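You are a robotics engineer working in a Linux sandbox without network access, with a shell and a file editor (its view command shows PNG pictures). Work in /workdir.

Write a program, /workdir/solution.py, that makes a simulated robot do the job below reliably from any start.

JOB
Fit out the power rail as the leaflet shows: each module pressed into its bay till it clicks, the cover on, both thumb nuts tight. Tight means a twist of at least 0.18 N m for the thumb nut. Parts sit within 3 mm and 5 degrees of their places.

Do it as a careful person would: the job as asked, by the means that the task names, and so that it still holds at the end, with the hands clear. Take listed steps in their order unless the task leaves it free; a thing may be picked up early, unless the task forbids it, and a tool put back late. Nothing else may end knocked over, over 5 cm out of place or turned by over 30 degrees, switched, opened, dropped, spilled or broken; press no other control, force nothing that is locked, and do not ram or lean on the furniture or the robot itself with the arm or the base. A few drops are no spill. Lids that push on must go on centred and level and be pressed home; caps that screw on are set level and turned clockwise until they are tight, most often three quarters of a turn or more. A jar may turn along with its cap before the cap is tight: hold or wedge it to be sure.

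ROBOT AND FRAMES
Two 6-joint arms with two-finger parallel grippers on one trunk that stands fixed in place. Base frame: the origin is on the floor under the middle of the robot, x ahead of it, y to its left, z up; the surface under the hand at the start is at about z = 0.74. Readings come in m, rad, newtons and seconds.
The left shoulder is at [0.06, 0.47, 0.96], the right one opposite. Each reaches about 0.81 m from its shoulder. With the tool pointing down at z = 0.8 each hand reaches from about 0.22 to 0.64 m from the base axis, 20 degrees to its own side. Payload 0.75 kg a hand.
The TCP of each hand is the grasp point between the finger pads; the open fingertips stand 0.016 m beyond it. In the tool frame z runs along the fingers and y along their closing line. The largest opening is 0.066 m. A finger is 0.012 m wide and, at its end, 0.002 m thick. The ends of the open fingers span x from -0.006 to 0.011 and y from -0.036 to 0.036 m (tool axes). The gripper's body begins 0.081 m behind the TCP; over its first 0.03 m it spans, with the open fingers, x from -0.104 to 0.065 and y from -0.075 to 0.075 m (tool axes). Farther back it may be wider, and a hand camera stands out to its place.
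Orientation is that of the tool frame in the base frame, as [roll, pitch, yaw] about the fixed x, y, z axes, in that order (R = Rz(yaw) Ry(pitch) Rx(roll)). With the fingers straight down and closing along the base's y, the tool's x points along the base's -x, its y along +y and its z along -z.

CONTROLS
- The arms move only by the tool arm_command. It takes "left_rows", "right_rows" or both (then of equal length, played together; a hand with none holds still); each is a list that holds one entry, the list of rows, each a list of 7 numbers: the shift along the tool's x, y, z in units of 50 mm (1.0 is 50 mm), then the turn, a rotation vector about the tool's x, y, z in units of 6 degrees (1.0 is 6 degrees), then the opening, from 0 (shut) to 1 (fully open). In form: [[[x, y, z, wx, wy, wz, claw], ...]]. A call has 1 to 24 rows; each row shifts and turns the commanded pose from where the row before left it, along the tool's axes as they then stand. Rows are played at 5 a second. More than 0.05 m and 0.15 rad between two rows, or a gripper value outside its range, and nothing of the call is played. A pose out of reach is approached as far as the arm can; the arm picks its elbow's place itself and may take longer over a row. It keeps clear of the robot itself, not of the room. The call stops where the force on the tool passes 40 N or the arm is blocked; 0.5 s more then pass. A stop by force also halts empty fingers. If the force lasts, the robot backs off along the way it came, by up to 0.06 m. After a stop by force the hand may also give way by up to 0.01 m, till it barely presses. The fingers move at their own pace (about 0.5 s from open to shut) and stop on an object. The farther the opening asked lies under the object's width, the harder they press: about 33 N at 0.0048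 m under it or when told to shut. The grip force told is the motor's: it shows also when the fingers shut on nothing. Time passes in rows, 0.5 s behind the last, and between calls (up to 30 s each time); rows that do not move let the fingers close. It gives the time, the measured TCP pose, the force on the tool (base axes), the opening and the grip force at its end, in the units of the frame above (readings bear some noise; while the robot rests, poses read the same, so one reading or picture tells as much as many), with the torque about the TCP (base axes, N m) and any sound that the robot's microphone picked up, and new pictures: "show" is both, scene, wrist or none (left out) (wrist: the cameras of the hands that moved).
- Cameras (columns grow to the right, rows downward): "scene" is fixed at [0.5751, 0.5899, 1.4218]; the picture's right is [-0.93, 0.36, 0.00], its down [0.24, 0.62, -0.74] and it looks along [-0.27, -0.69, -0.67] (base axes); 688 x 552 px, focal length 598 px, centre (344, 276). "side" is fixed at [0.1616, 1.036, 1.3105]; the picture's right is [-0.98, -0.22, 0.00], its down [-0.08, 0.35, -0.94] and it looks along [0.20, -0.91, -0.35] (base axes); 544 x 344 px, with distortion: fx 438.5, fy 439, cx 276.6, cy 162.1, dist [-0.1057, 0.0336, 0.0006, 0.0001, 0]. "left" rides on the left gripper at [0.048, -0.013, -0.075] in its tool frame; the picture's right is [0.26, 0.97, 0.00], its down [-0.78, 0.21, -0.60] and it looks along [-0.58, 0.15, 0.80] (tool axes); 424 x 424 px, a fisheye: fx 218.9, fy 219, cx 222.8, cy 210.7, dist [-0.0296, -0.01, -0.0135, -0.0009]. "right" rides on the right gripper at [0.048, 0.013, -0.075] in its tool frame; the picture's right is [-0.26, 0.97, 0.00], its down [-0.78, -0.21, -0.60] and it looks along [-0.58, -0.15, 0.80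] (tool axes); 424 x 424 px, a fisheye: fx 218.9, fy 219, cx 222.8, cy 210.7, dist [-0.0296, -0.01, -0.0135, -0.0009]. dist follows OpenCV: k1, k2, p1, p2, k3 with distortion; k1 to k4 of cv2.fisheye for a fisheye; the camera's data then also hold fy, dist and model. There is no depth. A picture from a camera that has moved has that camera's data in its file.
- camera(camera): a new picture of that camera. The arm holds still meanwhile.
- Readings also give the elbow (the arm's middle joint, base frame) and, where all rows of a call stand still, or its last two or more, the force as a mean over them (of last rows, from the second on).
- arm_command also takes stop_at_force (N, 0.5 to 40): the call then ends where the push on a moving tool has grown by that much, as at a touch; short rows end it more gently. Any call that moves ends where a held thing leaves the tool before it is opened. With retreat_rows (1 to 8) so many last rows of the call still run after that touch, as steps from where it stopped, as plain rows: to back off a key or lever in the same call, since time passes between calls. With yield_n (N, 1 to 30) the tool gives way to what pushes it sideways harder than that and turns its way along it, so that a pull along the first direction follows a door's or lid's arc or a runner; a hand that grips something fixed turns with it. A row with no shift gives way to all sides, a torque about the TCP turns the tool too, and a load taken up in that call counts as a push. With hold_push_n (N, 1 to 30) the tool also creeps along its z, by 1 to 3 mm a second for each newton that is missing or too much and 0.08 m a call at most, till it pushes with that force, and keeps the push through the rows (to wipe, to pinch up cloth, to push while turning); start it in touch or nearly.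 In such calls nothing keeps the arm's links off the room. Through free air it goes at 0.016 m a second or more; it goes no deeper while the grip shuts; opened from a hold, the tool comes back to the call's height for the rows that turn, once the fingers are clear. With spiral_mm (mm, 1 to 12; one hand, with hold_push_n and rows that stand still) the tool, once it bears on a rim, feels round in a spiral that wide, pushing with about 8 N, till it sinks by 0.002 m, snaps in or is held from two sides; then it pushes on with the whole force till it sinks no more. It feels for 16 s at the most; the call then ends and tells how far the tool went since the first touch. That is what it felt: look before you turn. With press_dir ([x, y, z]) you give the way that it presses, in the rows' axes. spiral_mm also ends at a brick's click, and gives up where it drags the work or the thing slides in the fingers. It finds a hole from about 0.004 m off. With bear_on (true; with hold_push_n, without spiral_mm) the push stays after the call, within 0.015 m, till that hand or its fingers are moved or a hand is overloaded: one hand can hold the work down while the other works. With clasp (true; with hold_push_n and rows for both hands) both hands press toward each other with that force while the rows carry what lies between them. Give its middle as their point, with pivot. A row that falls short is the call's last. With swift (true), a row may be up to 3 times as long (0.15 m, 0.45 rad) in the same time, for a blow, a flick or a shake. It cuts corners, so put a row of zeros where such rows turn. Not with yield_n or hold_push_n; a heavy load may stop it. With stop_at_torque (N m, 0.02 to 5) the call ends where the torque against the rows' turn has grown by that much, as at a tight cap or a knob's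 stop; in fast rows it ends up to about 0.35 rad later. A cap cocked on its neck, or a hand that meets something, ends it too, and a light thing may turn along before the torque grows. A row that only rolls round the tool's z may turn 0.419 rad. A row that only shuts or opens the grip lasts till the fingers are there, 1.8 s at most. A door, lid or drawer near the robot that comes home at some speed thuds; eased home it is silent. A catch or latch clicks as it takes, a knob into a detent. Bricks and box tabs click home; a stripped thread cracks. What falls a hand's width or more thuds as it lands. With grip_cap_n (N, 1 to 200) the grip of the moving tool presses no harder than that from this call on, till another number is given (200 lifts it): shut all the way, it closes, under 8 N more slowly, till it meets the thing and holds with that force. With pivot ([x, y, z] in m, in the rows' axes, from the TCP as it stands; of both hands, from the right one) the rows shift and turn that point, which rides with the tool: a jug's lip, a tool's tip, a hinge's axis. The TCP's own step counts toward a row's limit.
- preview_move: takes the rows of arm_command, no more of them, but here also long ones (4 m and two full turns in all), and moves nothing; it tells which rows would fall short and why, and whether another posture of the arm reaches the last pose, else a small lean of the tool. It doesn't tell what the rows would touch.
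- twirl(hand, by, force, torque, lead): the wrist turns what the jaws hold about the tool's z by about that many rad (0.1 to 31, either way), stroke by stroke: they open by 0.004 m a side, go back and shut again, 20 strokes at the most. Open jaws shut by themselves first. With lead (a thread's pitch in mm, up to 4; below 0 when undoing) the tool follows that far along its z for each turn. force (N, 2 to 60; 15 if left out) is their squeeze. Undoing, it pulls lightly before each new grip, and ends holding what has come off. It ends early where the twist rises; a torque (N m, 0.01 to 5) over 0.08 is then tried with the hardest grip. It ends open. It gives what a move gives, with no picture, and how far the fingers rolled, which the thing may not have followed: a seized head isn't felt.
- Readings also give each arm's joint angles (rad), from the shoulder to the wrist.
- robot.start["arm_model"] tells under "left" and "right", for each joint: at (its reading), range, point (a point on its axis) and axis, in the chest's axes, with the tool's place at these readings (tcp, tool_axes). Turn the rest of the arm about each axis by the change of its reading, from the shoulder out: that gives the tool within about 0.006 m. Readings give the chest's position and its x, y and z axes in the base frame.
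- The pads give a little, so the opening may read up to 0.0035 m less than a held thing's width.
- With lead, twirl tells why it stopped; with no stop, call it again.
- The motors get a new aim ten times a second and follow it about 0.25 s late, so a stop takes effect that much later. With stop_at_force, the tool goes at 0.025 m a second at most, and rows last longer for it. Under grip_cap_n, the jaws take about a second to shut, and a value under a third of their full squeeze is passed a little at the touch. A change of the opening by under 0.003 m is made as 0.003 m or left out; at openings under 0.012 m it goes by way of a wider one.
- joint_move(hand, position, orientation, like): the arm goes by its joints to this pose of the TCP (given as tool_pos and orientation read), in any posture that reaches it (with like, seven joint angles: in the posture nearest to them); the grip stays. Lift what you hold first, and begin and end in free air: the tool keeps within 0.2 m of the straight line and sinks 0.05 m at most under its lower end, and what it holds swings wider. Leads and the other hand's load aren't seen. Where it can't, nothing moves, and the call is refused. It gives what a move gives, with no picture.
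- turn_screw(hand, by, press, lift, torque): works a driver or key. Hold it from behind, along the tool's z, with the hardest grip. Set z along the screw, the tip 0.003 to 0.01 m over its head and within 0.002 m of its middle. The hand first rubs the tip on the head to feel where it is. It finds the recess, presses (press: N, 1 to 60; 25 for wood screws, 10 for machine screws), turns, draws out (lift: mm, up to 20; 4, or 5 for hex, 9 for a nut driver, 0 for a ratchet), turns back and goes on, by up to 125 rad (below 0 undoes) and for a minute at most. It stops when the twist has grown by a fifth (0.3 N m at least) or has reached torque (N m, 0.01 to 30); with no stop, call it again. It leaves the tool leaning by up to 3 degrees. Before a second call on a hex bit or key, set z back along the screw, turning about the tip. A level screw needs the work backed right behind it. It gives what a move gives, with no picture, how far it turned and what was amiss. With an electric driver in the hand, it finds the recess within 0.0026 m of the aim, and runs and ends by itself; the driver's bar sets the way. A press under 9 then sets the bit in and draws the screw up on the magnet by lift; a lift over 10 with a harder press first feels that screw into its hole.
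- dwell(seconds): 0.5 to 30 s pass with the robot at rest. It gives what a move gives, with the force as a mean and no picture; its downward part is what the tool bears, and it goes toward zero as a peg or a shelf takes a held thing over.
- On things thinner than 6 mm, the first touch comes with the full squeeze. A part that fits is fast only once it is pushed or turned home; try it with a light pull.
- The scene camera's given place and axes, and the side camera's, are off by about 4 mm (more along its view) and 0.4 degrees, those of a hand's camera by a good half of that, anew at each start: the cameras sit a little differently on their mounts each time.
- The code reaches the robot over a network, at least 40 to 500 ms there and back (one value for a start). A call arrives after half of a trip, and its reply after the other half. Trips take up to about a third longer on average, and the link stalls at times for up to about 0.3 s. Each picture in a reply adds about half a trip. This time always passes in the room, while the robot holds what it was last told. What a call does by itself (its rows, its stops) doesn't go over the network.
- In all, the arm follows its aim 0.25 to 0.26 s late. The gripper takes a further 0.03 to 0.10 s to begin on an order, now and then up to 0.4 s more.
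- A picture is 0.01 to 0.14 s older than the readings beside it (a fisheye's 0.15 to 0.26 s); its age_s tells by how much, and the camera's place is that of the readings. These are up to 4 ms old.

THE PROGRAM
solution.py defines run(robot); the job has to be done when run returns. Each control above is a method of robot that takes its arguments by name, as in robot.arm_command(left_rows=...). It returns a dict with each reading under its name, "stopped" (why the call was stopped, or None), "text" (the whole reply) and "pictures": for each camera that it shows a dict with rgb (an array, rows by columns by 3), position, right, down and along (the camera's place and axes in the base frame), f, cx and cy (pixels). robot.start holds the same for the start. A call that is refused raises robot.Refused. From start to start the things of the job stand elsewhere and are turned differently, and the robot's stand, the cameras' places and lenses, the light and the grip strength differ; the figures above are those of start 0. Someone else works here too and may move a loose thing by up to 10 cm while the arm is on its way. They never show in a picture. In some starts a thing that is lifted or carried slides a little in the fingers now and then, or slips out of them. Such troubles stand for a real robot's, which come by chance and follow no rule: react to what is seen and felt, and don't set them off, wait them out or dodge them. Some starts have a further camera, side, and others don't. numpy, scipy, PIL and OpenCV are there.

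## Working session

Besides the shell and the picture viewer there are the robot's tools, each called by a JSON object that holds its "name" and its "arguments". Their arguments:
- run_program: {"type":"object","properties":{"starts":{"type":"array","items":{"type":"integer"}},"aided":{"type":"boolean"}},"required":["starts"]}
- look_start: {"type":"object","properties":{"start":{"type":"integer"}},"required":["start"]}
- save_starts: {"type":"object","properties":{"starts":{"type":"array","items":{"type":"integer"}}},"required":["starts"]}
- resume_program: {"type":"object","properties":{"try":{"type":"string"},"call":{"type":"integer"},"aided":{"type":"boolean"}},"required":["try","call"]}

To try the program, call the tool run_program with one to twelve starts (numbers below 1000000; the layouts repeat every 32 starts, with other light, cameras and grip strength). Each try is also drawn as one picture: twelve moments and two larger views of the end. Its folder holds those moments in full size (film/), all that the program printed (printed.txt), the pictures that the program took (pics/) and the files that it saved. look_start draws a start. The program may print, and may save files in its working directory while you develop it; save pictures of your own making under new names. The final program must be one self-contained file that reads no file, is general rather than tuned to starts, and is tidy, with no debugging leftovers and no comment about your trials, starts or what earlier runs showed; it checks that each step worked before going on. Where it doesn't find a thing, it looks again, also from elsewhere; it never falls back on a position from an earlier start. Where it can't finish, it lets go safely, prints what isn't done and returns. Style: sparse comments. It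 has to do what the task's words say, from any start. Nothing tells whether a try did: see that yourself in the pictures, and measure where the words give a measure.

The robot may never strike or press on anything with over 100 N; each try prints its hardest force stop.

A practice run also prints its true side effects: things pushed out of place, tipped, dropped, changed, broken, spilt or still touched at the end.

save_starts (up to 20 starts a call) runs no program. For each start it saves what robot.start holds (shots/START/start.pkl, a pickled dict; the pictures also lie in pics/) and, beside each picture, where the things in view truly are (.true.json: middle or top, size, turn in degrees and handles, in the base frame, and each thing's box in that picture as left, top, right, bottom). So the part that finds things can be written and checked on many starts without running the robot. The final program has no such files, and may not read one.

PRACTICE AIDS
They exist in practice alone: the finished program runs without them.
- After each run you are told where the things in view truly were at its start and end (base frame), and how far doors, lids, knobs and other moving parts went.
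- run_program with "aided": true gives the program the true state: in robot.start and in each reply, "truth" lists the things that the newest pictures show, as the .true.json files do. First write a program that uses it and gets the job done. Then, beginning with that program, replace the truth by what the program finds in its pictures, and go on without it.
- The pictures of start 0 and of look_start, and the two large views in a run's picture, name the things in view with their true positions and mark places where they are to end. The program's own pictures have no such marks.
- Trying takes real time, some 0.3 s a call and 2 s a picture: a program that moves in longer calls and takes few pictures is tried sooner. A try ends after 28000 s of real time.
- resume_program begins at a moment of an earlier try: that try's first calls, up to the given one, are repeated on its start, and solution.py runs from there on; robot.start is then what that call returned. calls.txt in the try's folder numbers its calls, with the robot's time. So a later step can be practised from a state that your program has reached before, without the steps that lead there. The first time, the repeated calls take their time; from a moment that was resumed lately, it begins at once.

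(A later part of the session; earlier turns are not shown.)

```bash
cd /workdir && wc -l src/* && cat src/78_rail.py
```

```text
   110 src/00_head.py
    45 src/10_kin.py
   147 src/20_cam.py
   156 src/30_fit.py
   177 src/40_parts.py
   199 src/50_arm.py
    69 src/60_terrain.py
   319 src/65_sight.py
   203 src/70_bench.py
   107 src/75_plan.py
   116 src/78_rail.py
   220 src/80_handle.py
   148 src/85_job.py
   108 src/87_cover.py
   179 src/88_nuts.py
    79 src/90_run.py
  2382 total


# ---------------------------------------------------------------- the rail

class RailKeeper(Bench):
    """Keeps track of the rail, and moves it where it has to."""

    def find_rail(self, picture, arm=None):
        """The rail's pose as this picture shows it."""
        others = self.things(self.rail)
        if arm and arm.load:
            others.append(Thing("", arm.load.shape, picture.tool @ arm.grip))
        fit = refit(picture, self.rail.shape, self.rail.T, RAIL_DOUBT, others)
        note("rail", fit.score, fit.weakest, fit.count, offset(fit.T, self.rail.T) * U)  # DEV
        keep(picture, self.rail, fit, others, "rail")  # DEV
        if fit.score < 0.45 or fit.weakest < 0.32:
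            raise Trouble("the rail is not where it was")
        self.move_rail(fit.T)
        return fit.T

    def look_at_rail(self):
        """Finds the rail from a distance, also where it has been moved."""
        target = place(self.rail.T) + Z * RIM * MM
        nearest = self.nearest_arm(target)
        for arm in (nearest, self.other(nearest)):
            picture = self.view(arm, target, 0.22, 0, 30 * DEG, self.things())
            if picture is None:
                continue
            others = self.things(self.rail)
            fit = refit(picture, self.rail.shape, self.rail.T, leeway(4, (0.5, 0.5, 1.5)), others)
            if fit.weakest < 0.6:
                guesses = nudged(self.rail.T, random.normal(size=(30000, 6)) * leeway((45, 45, 2), (0.3, 0.3, 10)))
                fit = surest([fit, search([picture], self.rail.shape, guesses, leeway(3, 1), others, (6, 4, 3, 2))])
            note("rail from afar", fit.score, fit.weakest, fit.count, offset(fit.T, self.rail.T) * U)  # DEV
            keep(picture, self.rail, fit, others, "rail")  # DEV
            if fit.score > 0.45 and fit.weakest > 0.32:
                self.move_rail(fit.T)
                return
        raise Trouble("the rail is not in sight")

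    def awkwardness(self, rails):
        """The strain at the worst bay, for each pose of the rail."""
        grasps, price = Module("white").grasps()
        usual = (grasps[:, 2, 2] < -0.45) & (grasps[:, 2, 0] < 0.01)
        tools = rails[:, None, None] @ pose((np.outer(BAYS, X) + Z * RIM) * MM)[:, None] @ grasps[usual]
        return np.min([arm.strain(tools) + price[usual] for arm in self.arms], (0, 3)).max(1)

    def walk_rail(self, stud, goal):
        """Takes the rail by a stud and swings that end over to its goal."""
        here, there = (apply(T, np.array([stud, 0, STUD_TOP - 6]) * MM) for T in (self.rail.T, goal))
        move, gap = (there - here) * [1, 1, 0], 30 * MM
        if norm(move) < 7 * MM:
            return
        headings, leans = (v.ravel() * DEG for v in np.meshgrid(np.arange(-90, 91, 10), np.arange(0, 61, 5)))
        axes = tool_axes(headings, leans)
        tools, terrain = pose(here - axes @ NIP, axes), self.terrain()
        costs = np.array([bother(arm, terrain, tools, gap) + bother(arm, self.terrain(self.rail), shifted(tools, move), gap)
                          + 0.3 * leans ** 2 for arm in self.arms])
        if not np.isfinite(costs.min()):
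            return
        hand, best = np.unravel_index(costs.argmin(), costs.shape)
        arm, on_rail = self.arms[hand], inv(self.rail.T) @ tools[best]
        note("walk", arm.side, costs.min(), headings[best] / DEG, leans[best] / DEG, move * 1e3)  # DEV
        self.take_turn(arm)
        arm.open(gap)
        self.travel(arm, shifted(tools[best], Z * 25 * MM))
        tool = self.find_rail(arm.shoot()) @ on_rail
        arm.go(tool, 6 * MM)
        arm.settle(tool, MM, 2)
        arm.open(0)
        note("   gap", arm.gap * 1e3, offset(arm.T, tool) * U, arm.force)  # DEV
        if arm.gap > 2 * MM:
            began, aim = place(arm.T), shifted(tool, move + Z * 3 * MM)
            for _ in range(3):
                arm.go(aim, 4 * MM, free=False)
                note("   moved", offset(arm.T, tool) * U, arm.force)  # DEV
                short = (began + move - place(arm.T)) * [1, 1, 0]
                if norm(short) < 3 * MM:
                    break
                aim = shifted(aim, short * min(0.9, 12 * MM / norm(short)))
            move = (place(arm.T) - began) * [1, 1, 0]
            swing = np.cross(self.rail.T[:3, 0], move) / (2.15 * stud * MM)
            self.move_rail(shifted(turned(self.rail.T, swing, here), move))
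        arm.follow(arm.T, free=False, rest=0)
        arm.open(gap)
        arm.go(shifted(arm.T, Z * 30 * MM))
        self.look_at_rail()

    def shift_rail(self, demerit):
        """Moves the rail a few centimetres on its board, where that lessens its demerit. Tells whether it moved."""
        along, back, yaw = (v.ravel() for v in np.meshgrid(range(-20, 21, 10), range(-40, 1, 8), range(-10, 11, 2)))
        shifts, before = np.stack([along, back, 0 * yaw], 1) * MM, self.rail.T
        rails = self.board @ pose(shifts - BOARD_AT, spin(Z, yaw * DEG))
        footprint = np.array(list(itertools.product(np.linspace(-142, 142, 30), (-29, 0, 29), [3]))) * MM
        terrain = self.terrain(self.rail, *(part for part in self.parts if part.seat is not None))
        free = (terrain.headroom(apply(rails, footprint), 12 * MM) > 0) & (norm(shifts) < 39 * MM)
        costs = np.where(free, demerit(rails) + 2 * norm(shifts) + 0.02 * np.abs(yaw), np.inf)
        note("rail goal", costs.min(), shifts[costs.argmin()] * 1e3, yaw[costs.argmin()])  # DEV
        if costs.min() < demerit(before[None])[0]:
            for stud in 2 * sorted(STUDS, key=lambda stud: stud * yaw[costs.argmin()]):
                self.walk_rail(stud, rails[costs.argmin()])
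        return apart(self.rail.T, before)[0] > 6 * MM

    def bring_rail_near(self):
        if self.awkwardness(self.rail.T[None])[0] > 0.8:
            self.shift_rail(self.awkwardness)

    def draw_rail_from(self, part):
        """Tells whether the open rail stood close beside the part and has been moved away."""
        def distance(rails):
            return norm(np.maximum(np.abs(apply(inv(rails), part.centre))[..., :2] - np.array([142, 29]) * MM, 0))

        def demerit(rails):
            return self.awkwardness(rails) + 100 * np.maximum(0.5 * part.width + 55 * MM - distance(rails), 0)

        return self.rail.shape is not CLOSED and 0 < distance(self.rail.T) < part.width + 25 * MM and self.shift_rail(demerit)
```

```bash
cd /workdir && cat src/88_nuts.py src/90_run.py
```

```text
    # ------------------------------------------------------------ the nuts

    SPREAD = 42 * MM

    def make_room(self, nut):
        """Moves a nut that could not well be taken once the rail is full."""
        found = apply(inv(self.rail.T), nut.centre)
        if abs(found[0]) > 0.2 or abs(found[1]) > 0.1:
            return
        self.find(nut)
        goal = pose(np.array([STUDS[int(found[0] > 0)], 0, STUD_TOP]) * MM)

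        def plan(shape):
            present, self.rail.shape = self.rail.shape, shape
            made, self.rail.shape = Plan(self, nut, self.rail.T @ goal), present
            return made

        if not plan(CLOSED).first_grasp()[0] < plan(RAIL).first_grasp()[0] + 0.9:
            arm, _ = self.take(nut, goal)
            self.put_down(arm, *plan(CLOSED).best_rest(arm)[1:])

    def arc(self, arm, terrain, axis, tool):
        """The best clockwise run of the tool round an upright axis: its worth, first heading and span."""
        step = 5 * DEG
        tools = axis @ pose(axes=spin(Z, -step * np.arange(108))) @ tool
        costs = bother(arm, terrain, tools, self.SPREAD)
        costs[1:][np.abs(np.diff(arm.angles(tools), axis=0)).max(1) > 0.35] = np.inf
        runs = [(first, costs[first:first + count]) for first in range(72) for count in range(1, 35)]
        return max((math.log(len(run)) - 0.5 * run.mean() - 0.3 * run.max(), -step * first, step * (len(run) - 1))
                   for first, run in runs)

    def stroke(self, arm, centre, span):
        """Turns the hand clockwise round the centre."""
        path = turned(arm.T, np.outer(np.linspace(0, -span, math.ceil(span / 0.14) + 1), Z), centre)
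        arm.bear(path, -1.5 * Z, apply(inv(arm.T), centre))

    def steps_round(self, arm, centre, span):
        return turned(arm.T, np.outer(-np.arange(7 * DEG, span, 7 * DEG), Z), centre)

    def idle_twist(self, arm, centre, span):
        """What the twist reads in a stroke through the air."""
        twists = []
        for T in self.steps_round(arm, centre, min(span, 45 * DEG)):
            arm.follow(T)
            twists.append(arm.twist)
        note("   idle", np.array(twists))  # DEV
        return np.median(twists)

    def felt_stroke(self, arm, centre, span, idle):
        """A stroke in short steps that ends a little after the twist has risen. Tells the greatest twist."""
        point, twists = apply(inv(arm.T), centre), []
        for T in self.steps_round(arm, centre, span):
            finished = arm.bear(T, -1.5 * Z, point)
            twists.append(arm.twist - idle)
            if not finished or max(twists[:-4], default=0) > 0.15:
                break
        note("   twists", np.array(twists), arm.gap * 1e3)  # DEV
        return max(twists)

    def feel_onto_stud(self, arm, top, way):
        """Rests the held nut on the stud beside its hole, then slides it to and fro. Tells whether it sank."""
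        across = unit((top @ inv(arm.grip))[:3, 1] * [1, 1, 0]) * way

        def tool(height, along, aside=0.0):
            return shifted(top, (Z * height + across * along + np.cross(Z, across) * aside) * MM) @ inv(arm.grip)

        def height():
            return (arm.T[2, 3] - tool(0, 0)[2, 3]) / MM

        def bear(*marks):
            arm.bear(arm.through(marks, 0.8 * MM), -2.5 * Z, place(arm.grip))
            note("   feel", offset(arm.T, tool(0, 0)) * U, arm.force)  # DEV

        arm.go(tool(3, -3.5), 4 * MM)
        arm.settle(tool(3, -3.5), MM, 2)
        note("   start", offset(arm.T, tool(0, 0)) * U, arm.force, across)  # DEV
        bear(tool(-1.5, -3.5))
        bear(tool(height() - 1, -3.5))
        rest, along = height(), -2.5
        for aside in (0, 1.2, -1.2, 2.4, -2.4):
            bear(tool(height() - 1, along, aside), tool(height() - 1, -along, aside))
            along = -along
            if height() < rest - 1.2:
                bear(tool(height() - 1, 0, aside))
                return height() < rest - 1.9
        return False

    def start_nut(self, nut, home):
        """Sets the nut on its stud and gives it a first turn."""
        top = shifted(home, Z * (STUD_TOP * MM - home[2, 3]))
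        arm = self.fetch(nut, top)
        _, heading, span = self.arc(arm, self.terrain(), self.rail.T @ top, inv(arm.grip))
        note("first arc", heading / DEG, span / DEG, "lean", 180 - tilt(arm.grip) / DEG)  # DEV
        top = top @ pose(axes=spin(Z, heading))
        self.travel(arm, self.rail.T @ shifted(top, Z * 12 * MM) @ inv(arm.grip))
        for way in SIDES * 2:
            sank = self.feel_onto_stud(arm, self.aim(arm, top), way)
            rail = self.measure(arm)
            miss = place(inv(rail) @ arm.T @ arm.grip) - place(top)
            note("   on stud", sank, miss * 1e3, tilt(arm.T @ arm.grip) / DEG)  # DEV
            if miss[2] < (-2 if sank else -4) * MM and norm(miss[:2]) < (5 if sank else 3) * MM:
                break
            if not self.lift(arm, 14 * MM):
                break
        else:
            raise Trouble("the thumb nut does not go onto its stud")
        upright = rail @ shifted(top, Z * miss[2])
        arm.bear(upright @ inv(arm.grip), -1.5 * Z, place(arm.grip))
        arm.load, nut.T, nut.seat = None, upright, shifted(top, -Z * 3.5 * MM)
        self.stroke(arm, nut.centre, span)
        arm.open(self.SPREAD)
        arm.go(shifted(arm.T, Z * 25 * MM))

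    def height_on_stud(self, arm, nut, home):
        """How far the nut stands above the cover."""
        picture = arm.shoot()
        rail = self.find_rail(picture)
        others = self.things(nut)
        fit = refit(picture, NUT, rail @ nut.seat, leeway((1, 1, 1.5), 2), others)
        miss = place(inv(rail) @ fit.T) - place(home)
        note("nut", fit.score, fit.count, miss * 1e3, tilt(inv(rail) @ fit.T) / DEG)  # DEV
        keep(picture, nut, fit, others, "nut")  # DEV
        if fit.score < 0.4 or norm(miss[:2]) > 3 * MM:
            raise Trouble("the thumb nut is not on its stud")
        nut.seat = shifted(home, Z * max(miss[2], 0))
        nut.T = pose(place(fit.T), self.rail.T[:3, :3])
        return miss[2]

    def screw_down(self, nut, home):
        """Runs the nut down stroke by stroke, and on till the fingers have slipped on it under a firm twist."""
        terrain, tools = self.terrain(nut), shifted(nut.grasps()[0], Z * MM)
        tools = tools[(tools[:, 0, 2] > -0.01) & (tools[:, 2, 2] < -0.7)]
        choices = [(self.arc(arm, terrain, self.rail.T @ home, tool), arm, tool) for arm in self.arms for tool in tools]
        (_, heading, span), arm, tool = max(choices, key=lambda choice: choice[0])
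        note("arc", arm.side, heading / DEG, span / DEG, "lean", 180 - tilt(tool) / DEG)  # DEV
        if span < 20 * DEG:
            raise Trouble("no hand can turn the thumb nut")

        def around(turn, lift):
            return pose(place(nut.T) + Z * lift * MM, self.rail.T[:3, :3] @ spin(Z, heading - turn)) @ tool

        def swing_back():
            turn = apart(arm.T, around(0, 0))[1]
            arm.follow(around(np.linspace(turn, 0, math.ceil(turn / 0.14) + 1), 6))

        self.take_turn(arm)
        arm.open(self.SPREAD)
        self.travel(arm, around(0, 20))
        idle, firm = self.idle_twist(arm, nut.centre, span), 0
        for _ in range(math.ceil(8 * 2 * math.pi / span) + 4):
            swing_back()
            height = self.height_on_stud(arm, nut, home)
            arm.go(around(0, 0), 4 * MM)
            arm.settle(around(0, 0), 2.2 * MM, 2)
            note("   at", offset(arm.T, around(0, 0)) * U)  # DEV
            arm.open(0)
            gripped = abs(arm.gap - nut.width + 1.5 * MM) < 2.5 * MM
            if gripped and height > 1.3 * MM and not firm:
                self.stroke(arm, nut.centre, span)
            elif gripped:
                twist = self.felt_stroke(arm, nut.centre, span, idle)
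                firm += int(twist > TIGHT + 0.03) + int(twist > TIGHT + 0.1)
            note("   stroke", arm.twist, firm, offset(arm.T, around(apart(arm.T, around(0, 0))[1], 0))[:3] * 1e3, arm.gap * 1e3)  # DEV
            gripped = gripped and arm.gap > 20 * MM
            arm.open(self.SPREAD)
            if not gripped:
                raise Trouble("the fingers do not hold the thumb nut")
            if firm >= 3:
                arm.go(shifted(arm.T, Z * 25 * MM))
                return
        raise Trouble("the thumb nut does not come tight")

    def fit_nut(self, stud):
        home = pose(np.array([stud, 0, BLOCK + COVER_TOP]) * MM)
        nut = self.part_for("thumb nut", home)
        if not self.sits(nut, home):
            self.start_nut(nut, home)
        self.screw_down(nut, home)

    # ------------------------------------------------------------ going on after trouble

    def withdraw(self):
        """Lifts the hands and puts down what they hold. What has slipped out is taken to lie right below."""
        for part in self.things(self.rail, self.leaflet):
            if part.seat is None:
                drop = self.terrain(part).headroom(apply(part.T, part.shape.edges[:, 0]), 0)
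                part.T = shifted(part.T, -Z * max(drop, 0))
        for arm in self.arms:
            if arm.T[2, 3] < BOARD_TOP + 0.12 and not self.lift(arm, 40 * MM) and arm.load:
                self.let_go(arm, arm.load.opening)
            if arm.load:
                self.put_aside(arm)
            arm.open(max(arm.gap, self.SPREAD))

    def attempt(self, step, *arguments):
        self.setbacks, self.misses = 0, []
        for tries_left in range(7, -1, -1):
            try:
                if tries_left < 7:
                    self.withdraw()
                    self.look_at_rail()
                if tries_left == 4:
                    for part in self.parts:
                        if part.seat is None:
                            self.find(part)
                return step(*arguments)
            except Trouble as trouble:
                note("TROUBLE", trouble)  # DEV
                if not tries_left:
                    raise
                print(f"Trying again, as {trouble}.")
                self.setbacks += 1

    def prepare(self):
        for part in self.parts:
            if part.T is None:
                self.seek(part)
        self.bring_rail_near()
        for part in self.parts:
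            if isinstance(part, Nut):
                self.make_room(part)

    def stand_back(self):
        """Leaves the hands empty and clear. What cannot be put aside is lowered till it touches."""
        try:
            self.withdraw()
        except Trouble:
            for arm in self.arms:
                if arm.load:
                    arm.load = None
                    arm.go(shifted(arm.T, Z * (BOARD_TOP + 10 * MM - arm.T[2, 3])), 6 * MM, free=False, stop_at_force=12)
                    arm.open(WIDEST)
                    arm.go(shifted(arm.T, Z * 60 * MM))
        for arm in self.arms if self.leaflet else ():
            self.park(arm)


def run(robot):
    fitter = Fitter(robot)
    todo = [(f"the {colour} module of bay {k + 1}", fitter.fit_module, colour, BAYS[k]) for k, colour in enumerate(ORDER)]
    todo += [("the cover", fitter.fit_cover), ("the left thumb nut", fitter.fit_nut, STUDS[0]),
             ("the right thumb nut", fitter.fit_nut, STUDS[1])]
    try:
        fitter.survey()
        fitter.attempt(fitter.prepare)
        checkpoint(fitter, "survey")  # DEV
        while todo:
            fitter.attempt(*todo[0][1:])
            todo.pop(0)
            checkpoint(fitter, f"done{7 - len(todo)}")  # DEV
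        print("The modules are home, the cover is on and both thumb nuts are tight.")
    except (Trouble, robot.Refused) as trouble:
        print(f"Stopped, as {trouble}. Not done: {', '.join(step[0] for step in todo)}.")
    try:
        fitter.stand_back()
    except (Trouble, robot.Refused) as trouble:
        print(f"The hands are not back at rest, as {trouble}.")
```

```bash
cd /workdir && cat src/00_head.py src/50_arm.py
```

```text
"""Fits out the power rail: four modules, the cover and two thumb nuts."""
import copy
import itertools
import math

import cv2
import numpy as np
from scipy.optimize import least_squares
from scipy.spatial.transform import Rotation

X, Y, Z = np.eye(3)
MM = 0.001
DEG = math.pi / 180
SIDES = (-1, 1)
random = np.random.default_rng(0)


class Trouble(Exception):
    """A step did not work."""


# ---------------------------------------------------------------- poses (4 x 4, single or stacked)

def norm(v):
    return np.sqrt(np.einsum("...i,...i", v, v))


def unit(v):
    return v / norm(v)[..., None]


def rot(vector):
    vector = np.asarray(vector, float)
    return Rotation.from_rotvec(vector.reshape(-1, 3)).as_matrix().reshape(*vector.shape, 3)


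def spin(axis, angle):
    return rot(np.multiply.outer(angle, axis))


def rotvec(T):
    return Rotation.from_matrix(T[..., :3, :3].reshape(-1, 3, 3)).as_rotvec().reshape(*T.shape[:-2], 3)


def pose(position=(0, 0, 0), axes=np.eye(3)):
    T = np.zeros(np.broadcast_shapes(np.shape(position)[:-1], axes.shape[:-2]) + (4, 4))
    T[..., :3, :3], T[..., :3, 3], T[..., 3, 3] = axes, position, 1
    return T


def place(T):
    return T[..., :3, 3]


def inv(T):
    back = T[..., :3, :3].swapaxes(-1, -2)
    return pose(-(back @ T[..., :3, 3:])[..., 0], back)


def apply(T, points):
    points = np.asarray(points, float)
    return points @ T[..., :3, :3].swapaxes(-1, -2) + (place(T) if points.ndim == 1 else place(T)[..., None, :])


def shifted(T, by):
    return pose(place(T) + by, T[..., :3, :3])


def turned(T, vector, about):
    return pose(about, rot(vector)) @ shifted(T, -about)


def nudged(T, step):
    return pose(place(T) + step[..., :3], rot(step[..., 3:]) @ T[..., :3, :3])


def offset(T, origin):
    return np.concatenate([place(T) - place(origin), rotvec(T @ inv(origin))], -1)


def apart(A, B):
    step = offset(A, B)
    return norm(step[..., :3]), norm(step[..., 3:])


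def between(A, B, shares):
    return nudged(A, np.multiply.outer(shares, offset(B, A)))


def leeway(shift, turn):
    """Six numbers from mm and degrees, each given once or for every axis."""
    return np.concatenate([np.ones(3) * shift * MM, np.ones(3) * turn * DEG])


def tool_axes(heading, lean):
    """Fingers point down and lean towards the heading; the camera is on the rear side."""
    return spin(Z, heading) @ spin(Y, math.pi - lean)


def way_out(tool):
    """The most upward direction that is square to the closing line."""
    return unit(Z - tool[:3, 1] * tool[2, 1])


def tilt(T):
    return np.arccos(np.clip(T[..., 2, 2], -1, 1))


def level(T):
    return pose(place(T), spin(Z, np.arctan2(T[..., 1, 0], T[..., 0, 0])))


# ---------------------------------------------------------------- moving an arm

class Arm:
    """One arm. The poses it takes and tells are true ones: the errors of its readings are taken out."""

    STRETCH = 0.597
    STIFFNESS = np.array([500, 295, 450, 200, 190, 100])
    STILL = np.array([0.5, 0.5, 0.8, 2.5, 2.0, 3.0]) * 1e-3
    # The hand as three balls, and the upper front corner of the robot's stand.
    BALLS, RADII = np.array([[0, 0, 4], [-107, 0, -105], [0, 0, -92]]) * MM, np.array([53, 39, 95]) * MM
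    STAND = np.array([0.158, 0.29, 0.796])

    def __init__(self, robot, side):
        self.robot, self.side = robot, side
        self.outward = 1 if side == "left" else -1
        self.chain = Chain(robot.start, side)
        self.reply = robot.start
        self.command = self.reading()
        self.claw = min(self.gap / WIDEST, 1.0)
        self.errors = np.zeros(6)
        self.mount = inv(self.command) @ Picture(robot.start["pictures"][side]).T
        # How far each joint rests from its aim after moving up and after moving down its range.
        self.lag = np.array([[-2.5, -6, -8, -4, 1, -3], [2.5, 36, 2, 3, 8, 4]]) * 1e-3
        self.load = self.grip = None
        self.berth = 18 * MM

    def reading(self):
        axes = Rotation.from_euler("xyz", self.reply[self.side + "_orientation"]).as_matrix()
        return pose(self.reply[self.side + "_tool_pos"], axes)

    @property
    def T(self):
        return self.chain.forward(self.chain.inverse(self.reading()) + self.errors)

    @property
    def gap(self):
        return self.reply[self.side + "_finger_gap"]

    @property
    def force(self):
        return np.array(self.reply.get(self.side + "_mean force", self.reply[self.side + "_contact_force"]))

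    @property
    def twist(self):
        return self.reply[self.side + "_torque"][2]

    def angles(self, T):
        return self.chain.inverse(T) - self.errors

    def strain(self, T):
        """Zero for a comfortable pose, infinite for one that is out of reach."""
        q = self.angles(T)
        wrist = self.chain.wrist(T)
        stretch = norm(wrist)
        margin = np.minimum(q - self.chain.limits[0], self.chain.limits[1] - q).min(-1)
        room = norm(np.maximum(np.abs(apply(T, self.BALLS)) - self.STAND, 0)) - self.RADII
        off_trunk = (wrist[..., 0] > 0.1) & (room.min(-1) > self.berth)
        possible = (stretch < self.STRETCH - 0.004) & (stretch > 0.27) & (margin > 0.04) & (q[..., 4] > 0.3) & off_trunk
        effort = ((np.maximum(stretch - 0.56, 0) / 0.04) ** 2 + (stretch > 0.585) + np.maximum(0.33 - stretch, 0) / 0.06
                  + np.maximum(0.6 - q[..., 4], 0) + np.maximum(0.25 - margin, 0))
        return np.where(possible, effort, np.inf)

    def within_reach(self, T):
        wrist = self.chain.wrist(T)
        spare = np.sqrt(np.maximum(self.STRETCH ** 2 - wrist[..., 2] ** 2, 0)) - norm(wrist[..., :2])
        return shifted(T, unit(wrist * [1, 1, 0]) * np.minimum(spare, 0)[..., None])

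    def lag_scale(self, T):
        """The shoulder's friction grows with the arm's overhang."""
        scale = np.ones((2, 6))
        scale[1, 1] = norm((place(T) - self.chain.shoulder)[:2]) / 0.6
        return scale

    def send(self, aims, rest=1, **options):
        """Plays commanded poses as they are. Tells whether the call ran to its end."""
        rows = []
        for aim in aims:
            distance, angle = apart(aim, self.command)
            count = max(1, math.ceil(distance / 0.048), math.ceil(angle / 0.145))
            for point in between(self.command, aim, np.arange(1, count + 1) / count):
                step = inv(self.command) @ point
                rows.append([*(place(step) / 0.05).tolist(), *(rotvec(step) / (6 * DEG)).tolist(), self.claw])
                self.command = point
        rows += [[0.0] * 6 + [self.claw]] * rest
        self.heard = ""
        for first in range(0, len(rows), 24):
            self.reply = self.robot.arm_command(**{self.side + "_rows": [rows[first:first + 24]]}, **options)
            self.heard += self.reply["text"]
            if "robot's body" in self.reply["text"]:
                self.berth = min(self.berth + 12 * MM, 45 * MM)
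            if self.reply["stopped"]:
                self.command = self.reading()
            if self.load and self.gap < 8 * MM:
                part, self.load = self.load, None
                part.T = self.T @ self.grip
                raise Trouble(f"the {part.name} slipped out")
            if self.reply["stopped"]:
                return False
        return True

    def follow(self, path, free=True, **options):
        """Goes through true poses, aiming past each by the joints' friction."""
        q, lag = self.chain.inverse(self.reading()), self.lag * self.lag_scale(self.T)
        aim = np.clip(self.chain.inverse(self.command), q - lag.max(0), q - lag.min(0))
        began, falling, aims = q, np.zeros(6, int), []
        for T in self.within_reach(np.reshape(path, (-1, 4, 4))):
            goal = self.angles(T)
            moves = np.abs(goal - q) > self.STILL
            falling = np.where(moves, goal < q, falling)
            aim = np.where(moves, goal - np.choose(falling, self.lag * self.lag_scale(T)), aim)
            q = np.where(moves, goal, q)
            aims.append(self.chain.forward(aim))
        if not self.send(aims, **options):
            return False
        if free:
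            rests = self.chain.inverse(self.reading()) - aim
            surprise = (rests - np.choose(falling, self.lag * self.lag_scale(self.T))) * (np.abs(q - began) > 2 * self.STILL)
            note("      surprise", self.side[0], surprise * 1e3, falling, self.lag * 1e3)  # DEV
            self.learn(surprise, falling)
        return True

    def learn(self, surprise, falling):
        """Where the joints rest elsewhere than was thought, the commanded pose has drifted or their friction differs."""
        lost = np.abs(surprise).max() > 0.045
        self.command = self.chain.forward(self.chain.inverse(self.command) + surprise * (1 if lost else 0.4))
        if not lost:
            self.lag += 0.15 * surprise * np.where(falling == [[0], [1]], 1, -1)

    def line(self, A, B, step=12 * MM):
        distance, angle = apart(A, B)
        count = max(1, math.ceil(distance / step), math.ceil(angle / 0.12))
        return between(A, B, np.arange(1, count + 1) / count)

    def through(self, marks, step):
        marks = [self.T, *marks]
        return np.concatenate([self.line(a, b, step) for a, b in zip(marks, marks[1:])])

    def sweep(self, A, B):
        """From A to B by the joints, never lower than the straight line."""
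        a, b = self.chain.inverse(A), self.chain.inverse(B)
        count = max(1, math.ceil(np.abs(b - a).max() / 0.12), math.ceil(apart(A, B)[0] / 0.035))
        shares = np.arange(1, count + 1) / count
        path = self.chain.forward(a + np.outer(shares, b - a))
        path[:, 2, 3] = np.maximum(path[:, 2, 3], A[2, 3] + shares * (B[2, 3] - A[2, 3]))
        return self.within_reach(path)

    def go(self, T, step=12 * MM, **options):
        return self.follow(self.line(self.T, T, step), **options)

    def settle(self, T, tolerance=0.7 * MM, tries=3):
        """Corrects the last millimetres. The wrist moves in jerks, so it is left alone where it can be."""
        for _ in range(tries):
            miss = offset(T, self.T)
            if norm(miss[3:]) > 0.6 * DEG:
                self.go(T)
            elif norm(miss[:3]) > tolerance:
                q = self.chain.inverse(self.T)
                J = self.chain.jacobian(q)[:3, :3]
                q[:3] += J.T @ np.linalg.solve(J @ J.T + 0.08 ** 2 * np.eye(3), miss[:3])
                self.follow(self.chain.forward(q))

    def bear(self, path, force, point, **options):
        """Goes through poses in touch with something, aiming past them so that the joints' springs
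        exert a force at a point of the tool. The shoulder keeps bearing down throughout."""
        path = self.within_reach(np.reshape(path, (-1, 4, 4)))
        q, falling, aims = self.chain.inverse(self.reading()), None, []
        for T, load in zip(path, np.broadcast_to(force, (len(path), 3))):
            goal = self.angles(T)
            torques = self.chain.jacobian(goal).T @ np.concatenate([load, np.cross(T[:3, :3] @ point, load)])
            moves = np.abs(goal - q) > 2 * self.STILL
            falling = np.where(moves, goal < q, torques < 0 if falling is None else falling) & (np.arange(6) != 1)
            q = np.where(moves, goal, q)
            aims.append(self.chain.forward(goal + torques / self.STIFFNESS - np.choose(falling, self.lag * self.lag_scale(T))))
        return self.send(aims, **options)

    def open(self, gap):
        self.claw = float(np.clip(gap / WIDEST, 0, 1))
        self.send([], rest=3)

    def shoot(self):
        """A new picture, with its true place and with the fingers masked."""
        picture = Picture(self.robot.camera(camera=self.side)["pictures"][self.side])
        picture.angles, picture.tool = self.chain.inverse(self.reading()), self.T
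        picture.T = picture.tool @ self.mount
        for solid in both_fingers(BLADE, self.gap) + both_fingers(KNUCKLE, self.gap):
            picture.blank(apply(picture.tool, solid))
        picture.mask[370:] = 0
        return picture

    def find_mount(self):
        """Finds where the camera really sits from where it sees the open fingers."""
        picture = Picture(self.robot.camera(camera=self.side)["pictures"][self.side])
        picture.T = self.mount
        guesses = nudged(np.eye(4), random.normal(size=(1500, 6)) * leeway(2.5, 0.15))
        fit = search([picture], finger_shape(self.gap), guesses, leeway(1, 0.05), finalists=3)
        if fit.score > 0.5:
            self.mount = inv(fit.T) @ self.mount
```

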